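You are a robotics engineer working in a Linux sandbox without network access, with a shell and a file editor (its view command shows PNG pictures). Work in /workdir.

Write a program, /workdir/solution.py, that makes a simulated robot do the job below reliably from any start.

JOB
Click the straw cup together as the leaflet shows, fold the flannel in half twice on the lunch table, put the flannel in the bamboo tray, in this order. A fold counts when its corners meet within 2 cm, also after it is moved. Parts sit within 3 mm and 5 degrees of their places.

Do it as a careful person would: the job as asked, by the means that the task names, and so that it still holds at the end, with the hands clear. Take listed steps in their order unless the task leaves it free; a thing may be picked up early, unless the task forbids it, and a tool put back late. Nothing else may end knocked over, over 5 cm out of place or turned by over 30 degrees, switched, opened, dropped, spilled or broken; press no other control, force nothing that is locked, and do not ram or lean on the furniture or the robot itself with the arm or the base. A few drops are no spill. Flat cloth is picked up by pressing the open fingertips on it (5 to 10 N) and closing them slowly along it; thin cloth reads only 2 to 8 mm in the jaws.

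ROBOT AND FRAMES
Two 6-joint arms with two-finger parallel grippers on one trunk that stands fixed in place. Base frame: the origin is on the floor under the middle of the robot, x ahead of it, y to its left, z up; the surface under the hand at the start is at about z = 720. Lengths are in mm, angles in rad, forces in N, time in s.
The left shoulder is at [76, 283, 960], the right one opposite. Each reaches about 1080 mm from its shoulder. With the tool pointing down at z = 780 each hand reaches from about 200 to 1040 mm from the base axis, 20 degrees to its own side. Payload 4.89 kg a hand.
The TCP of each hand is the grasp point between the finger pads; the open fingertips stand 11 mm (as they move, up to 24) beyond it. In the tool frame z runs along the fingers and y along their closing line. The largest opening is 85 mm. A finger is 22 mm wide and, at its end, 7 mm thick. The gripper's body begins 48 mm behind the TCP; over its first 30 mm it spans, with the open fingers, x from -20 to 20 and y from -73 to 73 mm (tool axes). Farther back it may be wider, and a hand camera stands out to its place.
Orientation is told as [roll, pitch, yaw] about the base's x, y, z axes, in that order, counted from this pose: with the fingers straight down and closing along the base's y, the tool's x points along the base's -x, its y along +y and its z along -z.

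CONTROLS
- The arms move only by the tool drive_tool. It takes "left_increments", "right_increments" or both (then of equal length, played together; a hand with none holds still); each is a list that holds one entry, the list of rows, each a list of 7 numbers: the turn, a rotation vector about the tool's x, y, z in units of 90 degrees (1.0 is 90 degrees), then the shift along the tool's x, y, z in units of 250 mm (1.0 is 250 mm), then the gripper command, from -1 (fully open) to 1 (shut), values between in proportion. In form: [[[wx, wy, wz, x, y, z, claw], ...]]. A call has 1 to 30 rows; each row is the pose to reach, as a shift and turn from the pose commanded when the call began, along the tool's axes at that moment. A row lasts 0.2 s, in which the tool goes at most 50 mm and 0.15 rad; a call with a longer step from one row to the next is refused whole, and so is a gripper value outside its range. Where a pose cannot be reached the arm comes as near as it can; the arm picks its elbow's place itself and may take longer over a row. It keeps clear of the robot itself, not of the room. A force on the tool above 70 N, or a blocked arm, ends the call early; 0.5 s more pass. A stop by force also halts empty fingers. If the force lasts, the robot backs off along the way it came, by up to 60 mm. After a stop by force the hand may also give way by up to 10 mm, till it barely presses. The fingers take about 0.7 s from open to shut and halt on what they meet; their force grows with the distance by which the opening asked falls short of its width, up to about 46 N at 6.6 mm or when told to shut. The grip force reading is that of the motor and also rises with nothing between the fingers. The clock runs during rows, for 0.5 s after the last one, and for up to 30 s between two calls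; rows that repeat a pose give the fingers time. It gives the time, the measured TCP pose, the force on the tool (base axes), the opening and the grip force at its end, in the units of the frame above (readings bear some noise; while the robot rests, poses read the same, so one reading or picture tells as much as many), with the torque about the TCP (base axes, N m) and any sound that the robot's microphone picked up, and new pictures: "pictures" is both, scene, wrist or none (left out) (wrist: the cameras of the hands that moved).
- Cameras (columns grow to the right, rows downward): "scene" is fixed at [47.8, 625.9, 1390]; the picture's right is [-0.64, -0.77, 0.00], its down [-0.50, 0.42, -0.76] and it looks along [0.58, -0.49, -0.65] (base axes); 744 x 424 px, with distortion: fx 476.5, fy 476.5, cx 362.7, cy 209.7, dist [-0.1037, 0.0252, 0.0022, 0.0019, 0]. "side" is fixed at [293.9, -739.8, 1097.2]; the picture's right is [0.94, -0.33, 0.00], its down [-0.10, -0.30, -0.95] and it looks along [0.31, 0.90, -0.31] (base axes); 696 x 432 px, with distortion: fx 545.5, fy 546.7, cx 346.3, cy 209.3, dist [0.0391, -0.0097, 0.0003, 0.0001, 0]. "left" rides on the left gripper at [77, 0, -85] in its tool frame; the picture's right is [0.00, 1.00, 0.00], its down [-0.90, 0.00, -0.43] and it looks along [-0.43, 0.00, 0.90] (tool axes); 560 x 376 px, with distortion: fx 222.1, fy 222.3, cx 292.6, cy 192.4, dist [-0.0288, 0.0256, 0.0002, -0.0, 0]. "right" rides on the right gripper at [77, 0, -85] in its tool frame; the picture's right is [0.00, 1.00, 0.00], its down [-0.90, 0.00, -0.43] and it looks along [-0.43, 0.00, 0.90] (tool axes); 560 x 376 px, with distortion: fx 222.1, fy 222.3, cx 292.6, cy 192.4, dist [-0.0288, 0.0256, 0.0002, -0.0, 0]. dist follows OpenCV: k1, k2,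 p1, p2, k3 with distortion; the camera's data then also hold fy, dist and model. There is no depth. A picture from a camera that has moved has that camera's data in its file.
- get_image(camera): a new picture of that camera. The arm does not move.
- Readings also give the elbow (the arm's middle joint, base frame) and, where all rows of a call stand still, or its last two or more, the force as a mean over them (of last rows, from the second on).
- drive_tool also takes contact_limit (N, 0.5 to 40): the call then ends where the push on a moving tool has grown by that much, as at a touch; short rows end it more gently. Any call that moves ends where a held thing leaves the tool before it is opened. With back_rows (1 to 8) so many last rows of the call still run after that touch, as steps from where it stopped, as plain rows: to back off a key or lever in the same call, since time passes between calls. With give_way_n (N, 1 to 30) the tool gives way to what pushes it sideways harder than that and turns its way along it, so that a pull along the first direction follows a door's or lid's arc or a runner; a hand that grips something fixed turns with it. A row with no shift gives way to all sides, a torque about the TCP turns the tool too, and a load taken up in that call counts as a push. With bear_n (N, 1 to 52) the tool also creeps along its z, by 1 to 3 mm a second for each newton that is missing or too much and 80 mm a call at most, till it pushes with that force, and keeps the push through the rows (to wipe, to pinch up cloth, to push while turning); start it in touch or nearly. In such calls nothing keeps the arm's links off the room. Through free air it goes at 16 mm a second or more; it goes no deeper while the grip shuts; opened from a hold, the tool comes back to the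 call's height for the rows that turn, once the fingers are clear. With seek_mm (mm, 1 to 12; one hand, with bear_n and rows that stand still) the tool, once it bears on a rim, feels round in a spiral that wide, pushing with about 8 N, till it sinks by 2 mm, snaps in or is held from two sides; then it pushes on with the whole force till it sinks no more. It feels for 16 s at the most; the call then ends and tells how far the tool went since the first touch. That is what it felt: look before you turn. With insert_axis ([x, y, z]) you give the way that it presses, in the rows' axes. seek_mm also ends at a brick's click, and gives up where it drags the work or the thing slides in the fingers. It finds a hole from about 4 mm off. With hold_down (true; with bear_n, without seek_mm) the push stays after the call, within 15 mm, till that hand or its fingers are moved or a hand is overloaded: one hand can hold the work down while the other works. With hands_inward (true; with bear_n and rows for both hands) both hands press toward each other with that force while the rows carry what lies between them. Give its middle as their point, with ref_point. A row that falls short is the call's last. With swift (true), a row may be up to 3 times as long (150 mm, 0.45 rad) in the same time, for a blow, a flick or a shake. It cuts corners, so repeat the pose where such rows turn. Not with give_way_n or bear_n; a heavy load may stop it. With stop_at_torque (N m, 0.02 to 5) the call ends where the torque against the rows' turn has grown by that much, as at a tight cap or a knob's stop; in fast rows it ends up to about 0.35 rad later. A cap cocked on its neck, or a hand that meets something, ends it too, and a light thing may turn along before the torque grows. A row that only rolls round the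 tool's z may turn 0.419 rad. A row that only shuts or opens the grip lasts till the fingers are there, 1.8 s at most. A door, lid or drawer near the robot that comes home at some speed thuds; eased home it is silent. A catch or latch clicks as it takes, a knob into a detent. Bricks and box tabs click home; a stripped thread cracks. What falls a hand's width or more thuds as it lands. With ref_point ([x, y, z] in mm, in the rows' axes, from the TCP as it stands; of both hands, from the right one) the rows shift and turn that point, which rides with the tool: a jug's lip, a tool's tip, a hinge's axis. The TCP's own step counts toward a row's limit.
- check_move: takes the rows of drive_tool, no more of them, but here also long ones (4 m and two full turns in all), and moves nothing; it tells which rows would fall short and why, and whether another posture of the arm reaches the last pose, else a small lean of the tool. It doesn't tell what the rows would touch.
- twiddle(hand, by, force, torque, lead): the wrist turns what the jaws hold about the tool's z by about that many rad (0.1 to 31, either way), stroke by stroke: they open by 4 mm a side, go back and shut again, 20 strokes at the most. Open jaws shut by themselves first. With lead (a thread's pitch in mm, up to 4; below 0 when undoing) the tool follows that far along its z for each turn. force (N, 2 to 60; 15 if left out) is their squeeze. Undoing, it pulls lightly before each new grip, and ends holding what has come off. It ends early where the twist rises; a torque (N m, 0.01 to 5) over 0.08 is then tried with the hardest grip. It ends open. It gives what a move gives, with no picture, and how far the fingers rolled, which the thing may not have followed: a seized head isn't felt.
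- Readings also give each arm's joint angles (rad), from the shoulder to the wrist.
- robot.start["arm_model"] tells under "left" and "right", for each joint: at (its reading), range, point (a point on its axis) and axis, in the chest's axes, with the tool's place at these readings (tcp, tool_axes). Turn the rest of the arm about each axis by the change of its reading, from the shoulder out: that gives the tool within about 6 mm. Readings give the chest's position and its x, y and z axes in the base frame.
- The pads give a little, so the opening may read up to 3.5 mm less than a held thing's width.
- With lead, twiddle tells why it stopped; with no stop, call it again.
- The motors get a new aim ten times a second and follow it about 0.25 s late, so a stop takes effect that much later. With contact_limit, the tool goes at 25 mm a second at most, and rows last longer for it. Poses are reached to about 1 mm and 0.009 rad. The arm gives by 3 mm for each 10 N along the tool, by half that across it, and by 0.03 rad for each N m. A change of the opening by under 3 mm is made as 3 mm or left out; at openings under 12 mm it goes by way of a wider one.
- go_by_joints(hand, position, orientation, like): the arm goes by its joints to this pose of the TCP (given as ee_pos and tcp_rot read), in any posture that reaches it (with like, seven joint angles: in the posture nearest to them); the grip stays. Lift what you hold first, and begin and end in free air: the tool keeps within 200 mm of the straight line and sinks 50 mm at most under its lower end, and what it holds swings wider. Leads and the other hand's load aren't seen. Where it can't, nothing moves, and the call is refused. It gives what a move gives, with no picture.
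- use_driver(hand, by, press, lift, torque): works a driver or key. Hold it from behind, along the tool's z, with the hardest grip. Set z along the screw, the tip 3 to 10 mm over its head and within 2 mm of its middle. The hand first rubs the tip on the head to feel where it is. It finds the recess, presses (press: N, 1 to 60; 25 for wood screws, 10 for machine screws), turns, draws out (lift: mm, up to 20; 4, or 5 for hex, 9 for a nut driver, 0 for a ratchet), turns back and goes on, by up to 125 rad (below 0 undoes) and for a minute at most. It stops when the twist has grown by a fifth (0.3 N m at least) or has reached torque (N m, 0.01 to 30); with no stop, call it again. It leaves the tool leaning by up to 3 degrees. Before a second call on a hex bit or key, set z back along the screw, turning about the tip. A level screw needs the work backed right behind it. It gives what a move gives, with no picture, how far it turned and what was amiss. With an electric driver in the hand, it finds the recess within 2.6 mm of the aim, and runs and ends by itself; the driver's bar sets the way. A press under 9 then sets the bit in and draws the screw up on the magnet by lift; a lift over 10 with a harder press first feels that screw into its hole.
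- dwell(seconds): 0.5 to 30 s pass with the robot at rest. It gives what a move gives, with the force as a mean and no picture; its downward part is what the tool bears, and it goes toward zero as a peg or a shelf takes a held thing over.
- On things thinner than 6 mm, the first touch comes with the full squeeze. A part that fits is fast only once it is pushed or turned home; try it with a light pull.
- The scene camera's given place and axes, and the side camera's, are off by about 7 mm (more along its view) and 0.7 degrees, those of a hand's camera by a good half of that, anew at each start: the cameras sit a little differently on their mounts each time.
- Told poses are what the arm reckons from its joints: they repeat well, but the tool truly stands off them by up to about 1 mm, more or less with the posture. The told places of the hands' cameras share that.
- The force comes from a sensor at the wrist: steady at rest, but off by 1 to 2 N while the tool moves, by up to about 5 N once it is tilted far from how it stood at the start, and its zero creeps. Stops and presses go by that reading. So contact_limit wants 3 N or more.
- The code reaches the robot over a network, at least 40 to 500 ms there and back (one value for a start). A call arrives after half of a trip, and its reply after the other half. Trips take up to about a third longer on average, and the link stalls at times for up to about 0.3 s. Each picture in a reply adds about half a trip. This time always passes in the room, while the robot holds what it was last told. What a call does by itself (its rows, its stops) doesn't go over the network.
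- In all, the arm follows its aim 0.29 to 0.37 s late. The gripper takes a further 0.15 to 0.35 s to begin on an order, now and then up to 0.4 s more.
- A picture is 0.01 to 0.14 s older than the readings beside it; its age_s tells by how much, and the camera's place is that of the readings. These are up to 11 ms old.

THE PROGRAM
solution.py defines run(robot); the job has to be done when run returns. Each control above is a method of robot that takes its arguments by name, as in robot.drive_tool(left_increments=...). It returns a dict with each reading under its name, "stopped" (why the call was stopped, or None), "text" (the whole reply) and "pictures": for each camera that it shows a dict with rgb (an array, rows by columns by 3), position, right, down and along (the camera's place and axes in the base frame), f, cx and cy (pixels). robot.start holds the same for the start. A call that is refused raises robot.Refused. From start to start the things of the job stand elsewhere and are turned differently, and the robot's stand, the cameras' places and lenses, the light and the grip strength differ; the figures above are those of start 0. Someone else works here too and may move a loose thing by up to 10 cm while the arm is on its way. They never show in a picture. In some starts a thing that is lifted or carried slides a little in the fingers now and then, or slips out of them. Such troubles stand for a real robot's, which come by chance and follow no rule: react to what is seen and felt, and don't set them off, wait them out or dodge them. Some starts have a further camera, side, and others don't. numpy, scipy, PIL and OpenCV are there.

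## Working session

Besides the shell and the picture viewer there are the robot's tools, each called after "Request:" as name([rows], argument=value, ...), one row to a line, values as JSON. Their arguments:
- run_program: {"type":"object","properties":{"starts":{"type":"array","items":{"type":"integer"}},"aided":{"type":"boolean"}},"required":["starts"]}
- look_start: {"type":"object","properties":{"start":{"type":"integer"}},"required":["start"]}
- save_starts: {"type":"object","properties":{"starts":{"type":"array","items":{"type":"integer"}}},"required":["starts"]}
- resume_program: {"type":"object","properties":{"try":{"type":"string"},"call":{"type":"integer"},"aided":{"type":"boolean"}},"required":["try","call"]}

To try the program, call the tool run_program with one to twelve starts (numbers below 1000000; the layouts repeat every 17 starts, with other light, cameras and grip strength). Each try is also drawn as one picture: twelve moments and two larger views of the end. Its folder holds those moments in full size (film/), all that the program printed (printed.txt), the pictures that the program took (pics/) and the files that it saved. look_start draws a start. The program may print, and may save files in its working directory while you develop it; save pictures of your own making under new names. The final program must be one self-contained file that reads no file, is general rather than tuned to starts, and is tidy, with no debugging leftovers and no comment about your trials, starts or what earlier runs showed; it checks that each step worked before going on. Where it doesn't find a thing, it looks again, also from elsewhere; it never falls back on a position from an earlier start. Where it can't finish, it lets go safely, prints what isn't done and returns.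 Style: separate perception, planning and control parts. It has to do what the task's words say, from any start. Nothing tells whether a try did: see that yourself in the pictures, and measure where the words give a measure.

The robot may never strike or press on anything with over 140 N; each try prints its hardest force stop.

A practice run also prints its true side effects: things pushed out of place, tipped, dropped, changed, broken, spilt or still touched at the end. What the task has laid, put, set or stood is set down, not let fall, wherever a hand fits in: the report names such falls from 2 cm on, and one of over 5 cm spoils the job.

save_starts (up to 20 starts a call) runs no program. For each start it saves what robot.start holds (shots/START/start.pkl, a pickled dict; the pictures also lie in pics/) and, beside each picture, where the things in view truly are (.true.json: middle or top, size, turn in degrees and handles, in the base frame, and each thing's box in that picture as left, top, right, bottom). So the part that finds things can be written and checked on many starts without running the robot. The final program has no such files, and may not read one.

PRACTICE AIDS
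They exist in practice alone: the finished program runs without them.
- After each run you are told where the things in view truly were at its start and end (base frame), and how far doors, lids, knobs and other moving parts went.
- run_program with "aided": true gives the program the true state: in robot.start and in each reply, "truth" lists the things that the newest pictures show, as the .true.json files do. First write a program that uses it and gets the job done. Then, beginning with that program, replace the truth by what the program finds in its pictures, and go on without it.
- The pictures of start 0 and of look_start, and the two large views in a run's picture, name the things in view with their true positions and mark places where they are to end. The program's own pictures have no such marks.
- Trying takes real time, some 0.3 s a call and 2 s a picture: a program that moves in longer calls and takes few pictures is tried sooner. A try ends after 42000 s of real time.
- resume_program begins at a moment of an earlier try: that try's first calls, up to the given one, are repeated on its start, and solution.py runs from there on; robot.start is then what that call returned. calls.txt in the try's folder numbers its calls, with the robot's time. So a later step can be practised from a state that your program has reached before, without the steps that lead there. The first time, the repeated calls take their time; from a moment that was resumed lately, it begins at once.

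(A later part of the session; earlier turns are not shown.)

```bash
cd /workdir && ls && wc -l src/*.py && cat src/a_head.py src/b_view.py
```

```text
pics
runs
shots
solution.py
src
start0
tmp
  204 src/a_head.py
   99 src/b_view.py
  234 src/c_parts.py
  147 src/d_table.py
  150 src/e_plan.py
  133 src/f_clothplan.py
  190 src/g_control.py
  310 src/h_cup.py
  187 src/i_flannel.py
   22 src/j_run.py
 1676 total
"""Assemble the straw cup, fold the flannel twice and put it in the bamboo tray.

Lengths are in mm and angles in degrees. x and y are those of the robot's base;
z is the height above the table top.
"""
from collections import namedtuple
from dataclasses import dataclass
from itertools import combinations, product

import cv2
import numpy as np
from scipy.ndimage import map_coordinates
from scipy.optimize import least_squares
from scipy.spatial.transform import Rotation

# ---------------------------------------------------------------------------
# What is known of the robot and the things
# ---------------------------------------------------------------------------

TABLE_HEIGHT = 720.0
WIDE_OPEN = 85.0
CAMERA_PLACE = np.array([77.0, 0.0, -85.0])     # in the tool frame
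GIVE = .3                                       # mm for each N along the tool
TRAVEL_LEVEL = 215.0
BOARD_SIDES, BOARD_THICKNESS = (165.0, 230.0), 8.0
HANDLE_REACH, HANDLE_TOP = 70.0, 72.0
STAND_TOP = 45.0
TRAY_SIDE, TRAY_RIM = 204.0, 18.0
CLOTH_SIDE = 292.0
SECOND_FOLD_OVERSHOOT = 5.0
HANGING_LEAN = {'left': 80.0, 'right': 60.0}
PRESS_FORCE = 50.0

X, Y, Z = np.eye(3)


@dataclass(frozen=True)
class Kind:
    """A round part of the cup."""
    name: str
    section: tuple      # closed outline (radius, height), outer wall first
    creases: tuple      # corners of the section that show as edges from above
    hue: tuple
    saturation: tuple
    seat: float         # height of its foot in the finished cup
    entry: float        # height of its foot where it starts to engage
    grip_at: float      # height of the fingertips above its foot
    grip_width: float
    opening: float      # jaws before the grip
    hidden: float = 0   # height below which something else usually covers it
    clicks: bool = False

    @property
    def height(self):
        return max(h for _, h in self.section)

    @property
    def radius(self):
        return max(r for r, _ in self.section)


HOLDER = Kind('holder', ((0, 0), (34, 0), (34, 46), (30.5, 46), (30.5, 8), (0, 8)), (2, 3),
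              (150, 186), (.2, 1), seat=0, entry=0, grip_at=27, grip_width=57, opening=85, hidden=14)
LINER = Kind('liner', ((0, 0), (30, 0), (30, 90), (27.5, 90), (27.5, 3), (0, 3)), (2, 3),
             (0, 360), (0, .2), seat=8, entry=46, grip_at=66, grip_width=60, opening=82, hidden=56)
BAND = Kind('band', ((30.5, 0), (33.5, 0), (33.5, 14), (30.5, 14)), (),
            (250, 320), (.16, 1), seat=46, entry=98, grip_at=3, grip_width=67, opening=85)
LID = Kind('lid', ((4.5, 0), (33, 0), (33, 14), (11, 14), (11, 28), (4.5, 28)), (5,),
           (41, 60), (.6, 1), seat=89, entry=98, grip_at=15.5, grip_width=22, opening=48, clicks=True)
STRAW = Kind('straw', ((0, 0), (4, 0), (4, 100), (8, 100), (8, 114), (4, 114), (4, 124), (0, 124)), (),
             (188, 225), (.2, 1), seat=17, entry=117, grip_at=101, grip_width=16, opening=38, hidden=42)
MOUTHPIECE = Kind('mouthpiece', ((0, 0), (7.4, 0), (7.4, 16), (4.5, 30), (0, 30)), (),
                  (322, 368), (.2, 1), seat=131, entry=141, grip_at=2.5, grip_width=15, opening=38, clicks=True)
COVER = Kind('cover', ((0, 0), (14.5, 0), (14.5, 65), (12, 68), (0, 68)), (),
             (68, 125), (.25, 1), seat=101, entry=117, grip_at=40, grip_width=29, opening=52, clicks=True)
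PARTS = (LINER, BAND, LID, STRAW, MOUTHPIECE, COVER)    # in the leaflet's order


class Trouble(Exception):
    """A step cannot be finished."""


# ---------------------------------------------------------------------------
# Geometry
# ---------------------------------------------------------------------------

def unit(v):
    v = np.asarray(v, float)
    return v / np.maximum(np.linalg.norm(v, axis=-1, keepdims=True), 1e-9)


def distance(a, b):
    """Distance as seen from above."""
    return float(np.hypot(a[0] - b[0], a[1] - b[1]))


def at(point, z):
    return np.array([point[0], point[1], z], float)


def heading(v):
    return float(np.degrees(np.arctan2(v[1], v[0])))


def towards(angle):
    return np.array([np.cos(np.radians(angle)), np.sin(np.radians(angle)), 0.0])


def wrap(angle, period=360):
    return (angle + period / 2) % period - period / 2


def turn(axis, angle):
    return Rotation.from_rotvec(unit(axis) * np.radians(angle)).as_matrix()


def angle_between(a, b):
    return float(np.degrees(np.arccos(np.clip(unit(a) @ unit(b), -1, 1))))


def frame_on(axis):
    """Axes (as columns) whose third is the given one."""
    first = unit(np.cross(Y if abs(axis[1]) < .9 else X, axis))
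    return np.column_stack([first, np.cross(axis, first), axis])


def pointing_down(yaw):
    """Tool axes with the fingers down; the camera is on the side of -towards(yaw)."""
    return turn(Z, yaw) @ np.diag([-1.0, 1.0, -1.0])


def leaned(axes, side, angle):
    """The tool axes with the wrist leaned toward a side."""
    return turn(np.cross(Z, side), angle) @ axes


def finger_reach(gap):
    """How far the fingertips stand beyond the TCP at this opening."""
    return 24 - 57.15 * (1 - np.sqrt(1 - (gap / 114.3 - .103) ** 2))


def hand_boxes(gap):
    """Boxes (low corner, high corner) in the tool frame that cover camera, body, knuckles and fingers."""
    half, tip = gap / 2, finger_reach(gap)
    boxes = [((35, -28, -125), (105, 28, -72)),
             ((-40, -64, -170), (40, 64, -78)),
             ((-20, -half - 31, -78), (20, half + 31, -48))]
    for low, high, width, start, end in ((0, 9, 11, tip - 22, tip), (0, 15, 12, tip - 40, tip - 22),
                                         (0, 31, 20, -48, tip - 40)):
        boxes += [((-width, half + low, start), (width, half + high, end)),
                  ((-width, -half - high, start), (width, -half - low, end))]
    return np.array(boxes, float)


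def box_corners(boxes):
    return boxes[:, :1] + np.array(list(product((0, 1), repeat=3))) * (boxes[:, 1:] - boxes[:, :1])


@dataclass(frozen=True)
class Body:
    """A part at a place: the middle of its foot and the direction of its axis."""
    kind: Kind
    foot: np.ndarray
    axis: np.ndarray

    def point(self, height):
        return self.foot + self.axis * height

    @property
    def middle(self):
        return self.point(self.kind.height / 2)

    @property
    def tilt(self):
        return angle_between(self.axis, Z)

    @property
    def lying(self):
        return self.tilt > 40

    @property
    def lowest_seen(self):
        """Its height from which on nothing is likely to cover it."""
        return 0 if self.lying else self.kind.hidden

    def surface(self, spacing=5.0, lowest=0.0):
        """Points spread over its walls."""
        rings, section = [], np.array(self.kind.section, float)
        for a, b in zip(section, np.roll(section, -1, 0)):
            count = int(np.ceil(np.linalg.norm(b - a) / spacing))
            for r, h in a + np.outer((np.arange(count) + .5) / count, b - a):
                if h >= lowest:
                    t = np.linspace(0, 2 * np.pi, max(6, int(2 * np.pi * r / spacing)), endpoint=False)
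                    rings.append(np.column_stack([r * np.cos(t), r * np.sin(t), np.full(len(t), h)]))
        return self.foot + np.vstack(rings) @ frame_on(self.axis).T

    def carried(self, origin, axes):
        """The body, given in a frame, in the coordinates that the frame is given in."""
        return Body(self.kind, origin + axes @ self.foot, axes @ self.axis)

    def seen_from(self, origin, axes):
        return Body(self.kind, (self.foot - origin) @ axes, self.axis @ axes)


# ---------------------------------------------------------------------------
# Perception: pictures
# ---------------------------------------------------------------------------

class Camera:
    """What has been learnt about a hand camera."""

    def __init__(self):
        self.mount = np.zeros(6)    # shift (mm) and turn (rad) from the told place, in its own axes
        self.gains = None           # colour balance that gives the table a set tone


class View:
    """A hand camera's picture without lens distortion, with the hand's pose at that time."""

    def __init__(self, shot, camera, table_height, tcp, tool_axes, gap):
        self.camera, self.tcp, self.tool_axes, self.gap = camera, tcp, tool_axes, gap
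        self.told_eye = np.array(shot['position'], float) - table_height * Z
        u, _, vt = np.linalg.svd(np.column_stack([shot['right'], shot['down'], shot['along']]))
        self.told_axes = u @ vt
        self.focal = np.array([shot['f'], shot.get('fy', shot['f'])], float)
        self.centre = np.array([shot['cx'], shot['cy']], float)
        raw = np.asarray(shot['rgb'])[..., :3].astype(np.float32)
        self.size = np.array(raw.shape[1::-1])
        matrix = np.array([[self.focal[0], 0, self.centre[0]], [0, self.focal[1], self.centre[1]], [0, 0, 1]])
        maps = cv2.initUndistortRectifyMap(matrix, np.array(shot.get('dist', np.zeros(5)), float), None,
                                           matrix, tuple(int(n) for n in self.size), cv2.CV_32FC1)
        raw = cv2.remap(raw, *maps, cv2.INTER_CUBIC, borderMode=cv2.BORDER_REPLICATE).clip(0, 255)
        inside = np.all([(m >= 1) & (m <= n - 2) for m, n in zip(maps, self.size)], 0)
        self.clear = inside & ~self._hand_mask()
        if camera.gains is None:
            camera.gains = table_balance(raw[self.clear])
        self.burnt = raw.max(2) > 250
        self.rgb = raw * camera.gains
        self.rgb /= np.percentile(self.rgb[self.clear].max(1), 75)
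        hsv = cv2.cvtColor(cv2.GaussianBlur(self.rgb, (0, 0), .6), cv2.COLOR_RGB2HSV)
        self.hue, self.saturation, self.value = cv2.split(hsv)
        self._masks = {}

    def pose(self, mount=None):
        mount = self.camera.mount if mount is None else mount
        return (self.told_eye + self.told_axes @ mount[:3],
                self.told_axes @ Rotation.from_rotvec(mount[3:]).as_matrix())

    @property
    def eye(self):
        return self.pose()[0]

    def project(self, points, mount=None):
        eye, axes = self.pose(mount)
        local = (np.asarray(points, float) - eye) @ axes
        return local[..., :2] / np.maximum(local[..., 2:], 1) * self.focal + self.centre

    def on_level(self, pixels, z):
        """Where the rays of these pixels meet the level z."""
        eye, axes = self.pose()
        flat = (np.asarray(pixels, float) - self.centre) / self.focal
        rays = np.concatenate([flat, np.ones_like(flat[..., :1])], -1) @ axes.T
        return eye + rays * (z - eye[2]) / np.minimum(rays[..., 2:], -1e-3)

    def sample(self, image, pixels):
        return map_coordinates(image.astype(np.float32, copy=False), [pixels[..., 1], pixels[..., 0]], order=1)

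    def _hand_mask(self):
        mask = np.zeros(self.size[::-1], np.uint8)
        for corners in box_corners(hand_boxes(self.gap)[2:]):
            pixels = self.project(self.tcp + corners @ self.tool_axes.T)
            cv2.fillConvexPoly(mask, cv2.convexHull(pixels.clip(-3000, 3000).astype(np.int32)), 1)
        return cv2.dilate(mask, np.ones((9, 9), np.uint8)) > 0

    def behind_hand(self, points, margin=1.5):
        """Which points the fingers hide."""
        start = (points - self.tcp) @ self.tool_axes
        way = (self.eye - self.tcp) @ self.tool_axes - start
        way = np.where(np.abs(way) < 1e-6, 1e-6, way)
        boxes = hand_boxes(self.gap)[2:, :, None]
        a, b = (boxes[:, 0] - margin - start) / way, (boxes[:, 1] + margin - start) / way
        enter, leave = np.minimum(a, b).max(2), np.maximum(a, b).min(2)
        return ((enter < leave) & (leave > 0) & (enter < 1)).any(0)

    def mask(self, kind):
        """The pixels in a part's colour."""
        if kind.name not in self._masks:
            found = (((self.hue - kind.hue[0]) % 360 <= kind.hue[1] - kind.hue[0])
                     & (self.saturation >= kind.saturation[0]) & (self.saturation <= kind.saturation[1])
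                     & (self.value > .1))
            self._masks[kind.name] = found.astype(np.float32)
        return self._masks[kind.name]


def table_balance(pixels):
    """Channel gains from a picture that mostly shows the light wooden table."""
    brightness = pixels.sum(1)
    light = pixels[brightness > np.percentile(brightness, 45)]
    unburnt = light[light.max(1) < 250]
    tone = np.median(unburnt if len(unburnt) > 2000 else light, 0)
    return (np.array([1, .87, .64]) / tone).astype(np.float32)
```

```bash
cd /workdir && cat src/c_parts.py src/d_table.py
```

```text
# ---------------------------------------------------------------------------
# Perception: the round parts
# ---------------------------------------------------------------------------

Outline = namedtuple('Outline', 'points pixels normals outer')


def meets_solid(kind, points, ways):
    """Which rays, given in the part's own frame, pass through its walls."""
    scale = 5
    solid = np.zeros((int(kind.height * scale) + 8, int(kind.radius * scale) + 8), np.uint8)
    cv2.fillPoly(solid, [np.round(np.array(kind.section) * scale + [0, 3]).astype(np.int32)], 1)
    solid = cv2.erode(solid, np.ones((5, 5), np.uint8))
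    steps = np.arange(1, np.hypot(kind.height, 2 * kind.radius), 1.2)
    along = points[:, None] + ways[:, None] * steps[:, None]
    row = np.clip(along[..., 2] * scale + 3.5, 0, solid.shape[0] - 1).astype(int)
    column = np.clip(np.hypot(along[..., 0], along[..., 1]) * scale + .5, 0, solid.shape[1] - 1).astype(int)
    return solid[row, column].any(1)


def outline(body, view, lowest=0.0):
    """The edges that a body shows in a view; outer marks those against the background."""
    axes = frame_on(body.axis)
    eye = (view.eye - body.foot) @ axes
    section = np.array(body.kind.section, float)
    sides = np.roll(section, -1, 0) - section
    faces = unit(sides[:, ::-1] * [1, -1])
    pieces = []
    for i, (r, h) in enumerate(section):
        if r > 0:
            t = np.linspace(0, 2 * np.pi, max(20, int(2.5 * r)), endpoint=False)
            out = np.column_stack([np.cos(t), np.sin(t), 0 * t])
            points = r * out + h * Z
            before, after = (f[0] * out + f[1] * Z for f in (faces[i - 1], faces[i]))
            a, b = (((eye - points) * n).sum(1) > 0 for n in (before, after))
            keep = (a != b) | (a & b & (i in body.kind.creases))
            pieces.append((points[keep], np.cross(Z, out)[keep], (before + after)[keep]))
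        if abs(faces[i, 0]) > .1 and r > 0:
            grazing = (r - faces[i, 1] * (eye[2] - h) / faces[i, 0]) / max(np.hypot(*eye[:2]), 1e-6)
            for sign in (1, -1) if abs(grazing) < 1 else ():
                out = towards(heading(eye) + sign * np.degrees(np.arccos(grazing)))
                count = int(np.ceil(np.linalg.norm(sides[i]) / 2.5))
                way = sides[i, 0] * out + sides[i, 1] * Z
                points = r * out + h * Z + np.outer((np.arange(count) + .5) / count, way)
                normal = faces[i, 0] * out + faces[i, 1] * Z
                pieces.append((points, np.tile(unit(way), (count, 1)), np.tile(normal, (count, 1))))
    points, tangents, normals = (np.vstack(p) for p in zip(*pieces))
    rays = unit(eye - points)
    keep = (points[:, 2] >= lowest) & ~meets_solid(body.kind, points, rays)
    outer = ~meets_solid(body.kind, points, -rays)
    points, tangents, normals = body.foot + points @ axes.T, tangents @ axes.T, normals @ axes.T
    pixels = view.project(points)
    across = unit(view.project(points + .1 * tangents) - pixels)[:, ::-1] * [1, -1]
    across *= np.sign((across * (view.project(points + .1 * normals) - pixels)).sum(1) + 1e-12)[:, None]
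    keep &= (pixels > 12).all(1) & (pixels < view.size - 12).all(1) & ~view.behind_hand(points)
    return Outline(points[keep], pixels[keep], across[keep], outer[keep])


def find_edges(body, view, reach, lowest):
    """For the body's outline: the model points, the edges found near them, their normals, weights.

    A wide reach looks for the border of the part's colour, a narrow one for the sharpest step.
    """
    line = outline(body, view, lowest)
    mask = view.mask(body.kind)
    offsets = np.arange(-reach - 1, reach + 1.01, .25 if reach < 3 else .5)
    across = line.pixels[:, None] + line.normals[:, None] * offsets[:, None]
    if reach >= 3:
        profile = view.sample(cv2.GaussianBlur(mask, (0, 0), 1), across)
        step = (profile[:, :-4] - profile[:, 4:]) * (line.outer | (body.kind is LINER))[:, None]
        enough = .25
    else:
        along = line.normals[:, None, ::-1] * [.8, -.8]
        profile = np.stack([sum(view.sample(view.rgb[..., c], across + k * along) for k in (-1, 0, 1)) / 3
                            for c in range(3)], -1)
        step = np.linalg.norm(profile[:, 6:] - profile[:, :-6], axis=-1)
        offsets = offsets[1:-1]
        if body.kind is not LINER:
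            inside = np.maximum(*(view.sample(mask, line.pixels - k * line.normals) for k in (1.5, 3)))
            outside = view.sample(mask, line.pixels + 3.5 * line.normals)
            step *= (~line.outer | (inside > .3) & (outside < .7))[:, None]
        enough = .07
    offsets = offsets[2:-2]
    best = np.argmax(step * np.exp(-.5 * (offsets / reach) ** 2), 1).clip(1, len(offsets) - 2)
    rows = np.arange(len(best))
    for _ in range(4):      # climb to the top of that peak
        best = (best + np.argmax([step[rows, best + k] for k in (-1, 0, 1)], 0) - 1).clip(1, len(offsets) - 2)
    left, top, right = (step[rows, best + k] for k in (-1, 0, 1))
    good = (top > enough) & (top >= left) & (top >= right)
    shift = offsets[best] + (offsets[1] - offsets[0]) * (left - right) / (2 * (left - 2 * top + right) - 1e-9)
    found = line.pixels + line.normals * shift[:, None]
    return line.points[good], found[good], line.normals[good], np.minimum(top[good] / (4 * enough), 1)


@dataclass
class Guess:
    """A body with the doubt about it: shifts (mm) and turns (degrees) about a pivot, along given axes."""
    body: Body
    shift: tuple
    turn: tuple = (0, 0, 0)
    axes: np.ndarray = None
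    pivot: float = None
    lowest: float = None

    def __post_init__(self):
        kind = self.body.kind
        self.axes = np.eye(3) if self.axes is None else self.axes
        self.pivot = kind.height / 2 if self.pivot is None else self.pivot
        self.lowest = self.body.lowest_seen if self.lowest is None else self.lowest
        self.doubt = np.r_[self.shift, np.radians(self.turn)]
        self.free = self.doubt > 0

    def varied(self, values):
        change = np.zeros(6)
        change[self.free] = values * self.doubt[self.free]
        axis = Rotation.from_rotvec(self.axes @ change[3:]).apply(self.body.axis)
        pivot = self.body.point(self.pivot) + self.axes @ change[:3]
        return Body(self.body.kind, pivot - axis * self.pivot, axis)


def moved_along(points, old, new):
    """Points on a body after it has moved from one place to another."""
    swing = Rotation.from_rotvec(np.cross(old.axis, new.axis)).as_matrix()
    return new.foot + (points - old.foot) @ swing.T


def fit(guesses, views, reaches=(8, 4, 2, 1.2), calibrate=False):
    """Move the guessed bodies onto their edges; with calibrate, the camera's mount is found too."""
    camera = views[0].camera
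    mount_doubt = np.r_[[2.5] * 3, [.005] * 3]
    ends = np.cumsum([0] + [g.free.sum() for g in guesses])
    values = np.r_[np.zeros(ends[-1]), camera.mount / mount_doubt if calibrate else []]

    def bodies(v):
        return [g.varied(v[a:b]) for g, a, b in zip(guesses, ends, ends[1:])]

    for reach in reaches:
        before = bodies(values)
        edges = [[find_edges(b, view, reach, g.lowest) for view in views] for b, g in zip(before, guesses)]
        spread = max(.35, reach / 4)

        def errors(v):
            mount = v[ends[-1]:] * mount_doubt if calibrate else None
            out = [v]
            for old, new, found in zip(before, bodies(v), edges):
                for view, (points, pixels, normals, weights) in zip(views, found):
                    off = ((view.project(moved_along(points, old, new), mount) - pixels) * normals).sum(1) / spread
                    out.append(.5 * weights * np.sign(off) * np.sqrt(np.log1p(off ** 2)))
            return np.concatenate(out)

        values = least_squares(errors, values, method='lm', diff_step=None, max_nfev=12 * (len(values) + 1),
                               xtol=1e-3, ftol=1e-3).x
        if calibrate:
            camera.mount = values[ends[-1]:] * mount_doubt
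    return bodies(values)


def agreement(body, views, lowest=None):
    """Near 1 where the part's colour fills the body's outline and stops there."""
    kind = body.kind
    lowest = body.lowest_seen if lowest is None else lowest
    points = body.surface(max(2.5, kind.radius / 6), lowest)
    filled = spilt = weight = 0.0
    for view in views:
        pixels = view.project(points)
        others = np.max([view.mask(k) for k in (HOLDER,) + PARTS if k is not kind and k is not LINER], 0)
        seen = ((pixels > 3).all(1) & (pixels < view.size - 3).all(1) & ~view.behind_hand(points)
                & (view.sample(others, pixels) < .5))
        line = outline(body, view, lowest)
        if seen.mean() > .2 and line.outer.sum() > 5:
            around = line.pixels[line.outer] + 3.5 * line.normals[line.outer]
            filled += seen.mean() * view.sample(view.mask(kind), pixels[seen]).mean()
            spilt += seen.mean() * view.sample(view.mask(kind), around).mean()
            weight += seen.mean()
    return (filled - spilt) / max(weight, .4)


def resting_places(kind, view):
    """Guesses for the part, standing or lying, from the patches of its colour."""
    mask = cv2.morphologyEx((view.mask(kind) * view.clear).astype(np.uint8), cv2.MORPH_CLOSE, np.ones((3, 3)))
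    _, _, stats, centres = cv2.connectedComponentsWithStats(mask)
    for i in 1 + np.argsort(-stats[1:, cv2.CC_STAT_AREA])[:6]:
        if stats[i, cv2.CC_STAT_AREA] < 12:
            break
        level = BOARD_THICKNESS / 2
        for height in {(kind.hidden + kind.height) / 2, kind.height if kind is LINER else kind.height / 2}:
            body = Body(kind, view.on_level(centres[i], level + height) - height * Z, Z)
            yield Guess(body, (15, 15, 4), (6, 6, 0))
        if kind.height > 2 * kind.radius or kind is LINER:
            for axis in map(towards, range(0, 360, 30)):
                body = Body(kind, view.on_level(centres[i], level + kind.radius) - axis * kind.height / 2, axis)
                yield Guess(body, (15, 15, 4), (15, 15, 20))


def search(kind, views, allowed, last_seen=None):
    """The place, among those allowed, at which the part best explains all views; or None."""
    guesses = [g for view in views for g in resting_places(kind, view) if allowed(g.body.middle)]
    if last_seen:
        guesses.append(Guess(last_seen, (10, 10, 4), (6, 6, 10)))
    ranked = sorted(guesses, key=lambda g: -agreement(g.body, views))
    best, best_score = None, .4
    for standing in (True, False):
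        for guess in [g for g in ranked if g.body.lying != standing][:3 if standing else 4]:
            body, = fit([guess], views)
            score = agreement(body, views) - (0 if standing else .03)
            if score > best_score:
                best, best_score = body, score
    return best


def settled(body):
    """A guess that takes a nearly upright part to stand flat on the table or the board."""
    level = min((0.0, BOARD_THICKNESS), key=lambda z: abs(z - body.foot[2]))
    if body.tilt < 5:
        top = body.point(body.kind.height * .7)
        return Guess(Body(body.kind, at(top, level), Z), (10, 10, 0))
    return Guess(body, (10, 10, 3), (8, 8, 8))


def handle_points(holder, angle):
    """Points along both handles, for handles that point at this angle."""
    loop = np.array([(38, 20), (48, 22), (58, 28), (65, 38), (66, 50), (63, 62), (56, 68), (48, 64), (42, 54), (38, 44)])
    return np.vstack([holder.foot + np.outer(loop[:, 0], sign * towards(angle)) + np.outer(loop[:, 1], Z)
                      for sign in (1, -1)])


def handle_heading(holder, views):
    angles = np.arange(-90, 90, 1.5)
    points = np.array([handle_points(holder, a) for a in angles])
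    scores = sum(view.sample(cv2.GaussianBlur(view.mask(HOLDER), (0, 0), 2), view.project(points)).sum(1)
                 for view in views)
    return float(angles[np.argmax(scores)])


# ---------------------------------------------------------------------------
# Perception: table, board, tray and flannel
# ---------------------------------------------------------------------------

Rectangle = namedtuple('Rectangle', 'centre heading corners')
Tip = namedtuple('Tip', 'place inward fault')


def seen_from_above(view, image, centre, size, step, angle=0):
    """The image laid out on the level of centre (rows along angle), where it is valid, and the places."""
    rows, columns = (np.arange(-s / 2, s / 2 + step / 2, step) for s in size)
    places = centre + rows[:, None, None] * towards(angle) + columns[None, :, None] * towards(angle + 90)
    pixels = view.project(places).astype(np.float32)
    laid_out = cv2.remap(image.astype(np.float32), pixels, None, cv2.INTER_LINEAR)
    valid = cv2.remap(view.clear.astype(np.float32), pixels, None, cv2.INTER_LINEAR) > .99
    return laid_out, valid, places


def find_table_edge(view):
    """x of the table's near edge, where the dark floor meets the light top; or None."""
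    light, valid, places = seen_from_above(view, view.value, at((400, view.eye[1]), 0), (500, 500), 1)
    rows = np.flatnonzero(valid.mean(1) > .5)
    profile = np.array([np.median(light[r][valid[r]]) for r in rows])
    if len(rows) < 60:
        return None
    rise = np.convolve(profile, np.r_[np.ones(8), -np.ones(8)] / 8, 'valid')
    return float(places[rows[np.argmax(rise) + 8], 0, 0]) if rise.max() > .15 else None


def find_rectangle(views, sides, near, spread):
    """The rectangle with these sides whose edges show best within spread of a place; or None."""
    step, best, best_score = 2.5, None, .42
    half = np.round(np.array(sides) / 2 / step).astype(int)
    size = [2 * spread + 1.2 * max(sides)] * 2
    for angle in np.arange(0, 90 if sides[0] == sides[1] else 180, 2.5):
        strength, seen = np.zeros(2, object), 0
        for view in views:
            tone, valid, places = seen_from_above(view, np.log(view.rgb.mean(2) + .05), near, size, step, angle)
            valid = cv2.erode(valid.astype(np.float32), np.ones((5, 5)))
            slopes = [np.abs(cv2.Sobel(tone, cv2.CV_32F, k, 1 - k)) / 8 for k in (0, 1)]
            for k in (0, 1):
                strength[k] = strength[k] + np.clip((slopes[k] - slopes[1 - k]) / .05, 0, 1) * valid
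            seen = seen + valid
        scores = []
        for k in (0, 1):
            box = (int(1.7 * half[1 - k]) | 1, 3)[::1 - 2 * k]
            line = cv2.blur(strength[k], box) / np.maximum(cv2.blur(seen, box), .35)
            scores += [np.roll(line, s * half[k], k) for s in (1, -1)]
        score = np.sqrt(np.clip(scores, 0, 1)).mean(0) ** 2 * (np.linalg.norm(places - near, axis=-1) < spread)
        if score.max() > best_score:
            centre = places.reshape(-1, 3)[np.argmax(score)]
            corners = [centre + a * sides[0] / 2 * towards(angle) + b * sides[1] / 2 * towards(angle + 90)
                       for a, b in ((1, 1), (-1, 1), (-1, -1), (1, -1))]
            best, best_score = Rectangle(centre, float(angle), np.array(corners)), score.max()
    return best


class Patch:
    """The flannel's outline as seen from above."""

    def __init__(self, border, whole):
        self.border, self.whole = border, whole
        flat = border[:, :2].astype(np.float32)
        moments = cv2.moments(flat)
        self.area = moments['m00']
        self.centre = np.array([moments['m10'] / self.area, moments['m01'] / self.area, 0])
        self.heading = wrap(cv2.minAreaRect(flat)[2], 90)

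    def corners(self):
        """Near left, near right, far right and far left corner, from lines through its four sides."""
        tips = [self.border[np.argmax(self.border @ towards(self.heading + a))] for a in (135, -135, -45, 45)]
        lines = []
        for a, b in zip(tips, np.roll(tips, -1, 0)):
            length, way = distance(a, b), unit(b - a)
            along, off = (self.border - a) @ way, (self.border - a) @ np.cross(Z, way)
            on_side = (along > .08 * length) & (along < .92 * length) & (np.abs(off) < 35)
            if on_side.sum() < 10:
                return np.array(tips)
            dx, dy, x, y = cv2.fitLine(self.border[on_side, :2].astype(np.float32), cv2.DIST_L1, 0, .01, .01).ravel()
            lines.append((dy, -dx, dx * y - dy * x))
        crossings = np.cross(np.roll(lines, 1, 0), lines)
        return crossings / (crossings[:, 2:] + 1e-12) * [1, 1, 0]

    def sides(self):
        """Lengths of the near, right, far and left side."""
        corners = self.corners()
        return np.linalg.norm(np.roll(corners, -1, 0) - corners, axis=1)

    def raggedness(self):
        """How far the outline strays from its four straight sides."""
        corners = self.corners()
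        polygon = corners[:, :2].astype(np.float32)
        strays = [abs(cv2.pointPolygonTest(polygon, (float(x), float(y)), True)) for x, y, _ in self.border[::4]]
        return max(max(strays), max(np.linalg.norm(self.border - c, axis=1).min() for c in corners))

    def tips(self, arm_length=40):
        """Pointed places of the outline; a true corner has little fault: straight arms, nearly square."""
        count = len(self.border)
        k = int(arm_length * count / np.linalg.norm(np.diff(self.border, axis=0), axis=1).sum())
        before, after = (unit(np.roll(self.border, shift, 0) - self.border) for shift in (k, -k))
        inward = unit(before + after)
        opening = np.degrees(np.arccos((before * after).sum(1).clip(-1, 1)))
        polygon, found = self.border[:, :2].astype(np.float32), []
        for i in np.argsort(opening)[:(opening < 135).sum()]:
            probe = self.border[i] + 8 * inward[i]
            if (cv2.pointPolygonTest(polygon, (float(probe[0]), float(probe[1])), False) > 0
                    and all(distance(self.border[i], t.place) > 45 for t in found)):
                bend = sum(np.std((self.border[(i + sign * np.arange(k)) % count] - self.border[i])
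                                  @ np.cross(Z, way[i])) for sign, way in ((-1, before), (1, after)))
                found.append(Tip(self.border[i], inward[i], 8 * bend + max(0, abs(opening[i] - 82) - 15)))
        return found

    def hem_length(self, a, b):
        """The shorter way round the outline's hull between two places."""
        hull = cv2.convexHull(self.border[:, :2].astype(np.float32))[:, 0]
        walked = np.r_[0, np.cumsum(np.linalg.norm(np.roll(hull, -1, 0) - hull, axis=1))]
        start, end = (walked[np.argmin(np.linalg.norm(hull - p[:2], axis=1))] for p in (a, b))
        return abs(wrap(end - start, walked[-1]))

    def corner_pairs(self):
        """Pairs of tips, those first that may be the two ends of one hem and lie on the far side."""
        def doubt(pair):
            surplus = self.hem_length(pair[0].place, pair[1].place) - CLOTH_SIDE
            return max(2 * surplus, -.25 * surplus) + sum(t.fault - .1 * t.place[0] for t in pair)

        return sorted((pair for pair in combinations(self.tips(), 2)
                       if distance(pair[0].place, pair[1].place) > 90), key=doubt)


def find_flannel(view, table_edge, level=3.0):
    """The largest patch in the flannel's colour on the table; or None."""
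    smooth = cv2.GaussianBlur(view.rgb, (0, 0), .7)
    yellow = (1 - smooth[..., 2] / np.maximum(smooth[..., 1], .02)) * ((view.hue > 15) & (view.hue < 68))
    laid_out, valid, places = seen_from_above(view, yellow * (view.value > .25),
                                              at((table_edge + 225, view.eye[1]), level), (490, 1100), 1)
    core = cv2.erode(((laid_out > .44) & valid).astype(np.uint8), np.ones((15, 15))) > 0
    if core.sum() < 2500:
        return None
    threshold = (np.median(laid_out[core]) + np.median(laid_out[valid & (laid_out < .4) & (laid_out > .05)])) / 2
    mask = cv2.morphologyEx(((laid_out > threshold) & valid).astype(np.uint8), cv2.MORPH_OPEN,
                            cv2.getStructuringElement(cv2.MORPH_ELLIPSE, (7, 7)))
    borders = cv2.findContours(mask, cv2.RETR_EXTERNAL, cv2.CHAIN_APPROX_NONE)[0]
    columns, rows = max(borders, key=cv2.contourArea)[:, 0].T
    at_limit = cv2.erode(valid.astype(np.uint8), np.ones((7, 7)))[rows, columns] == 0
    return Patch(places[rows, columns] * [1, 1, 0], whole=at_limit.sum() < 10)
```

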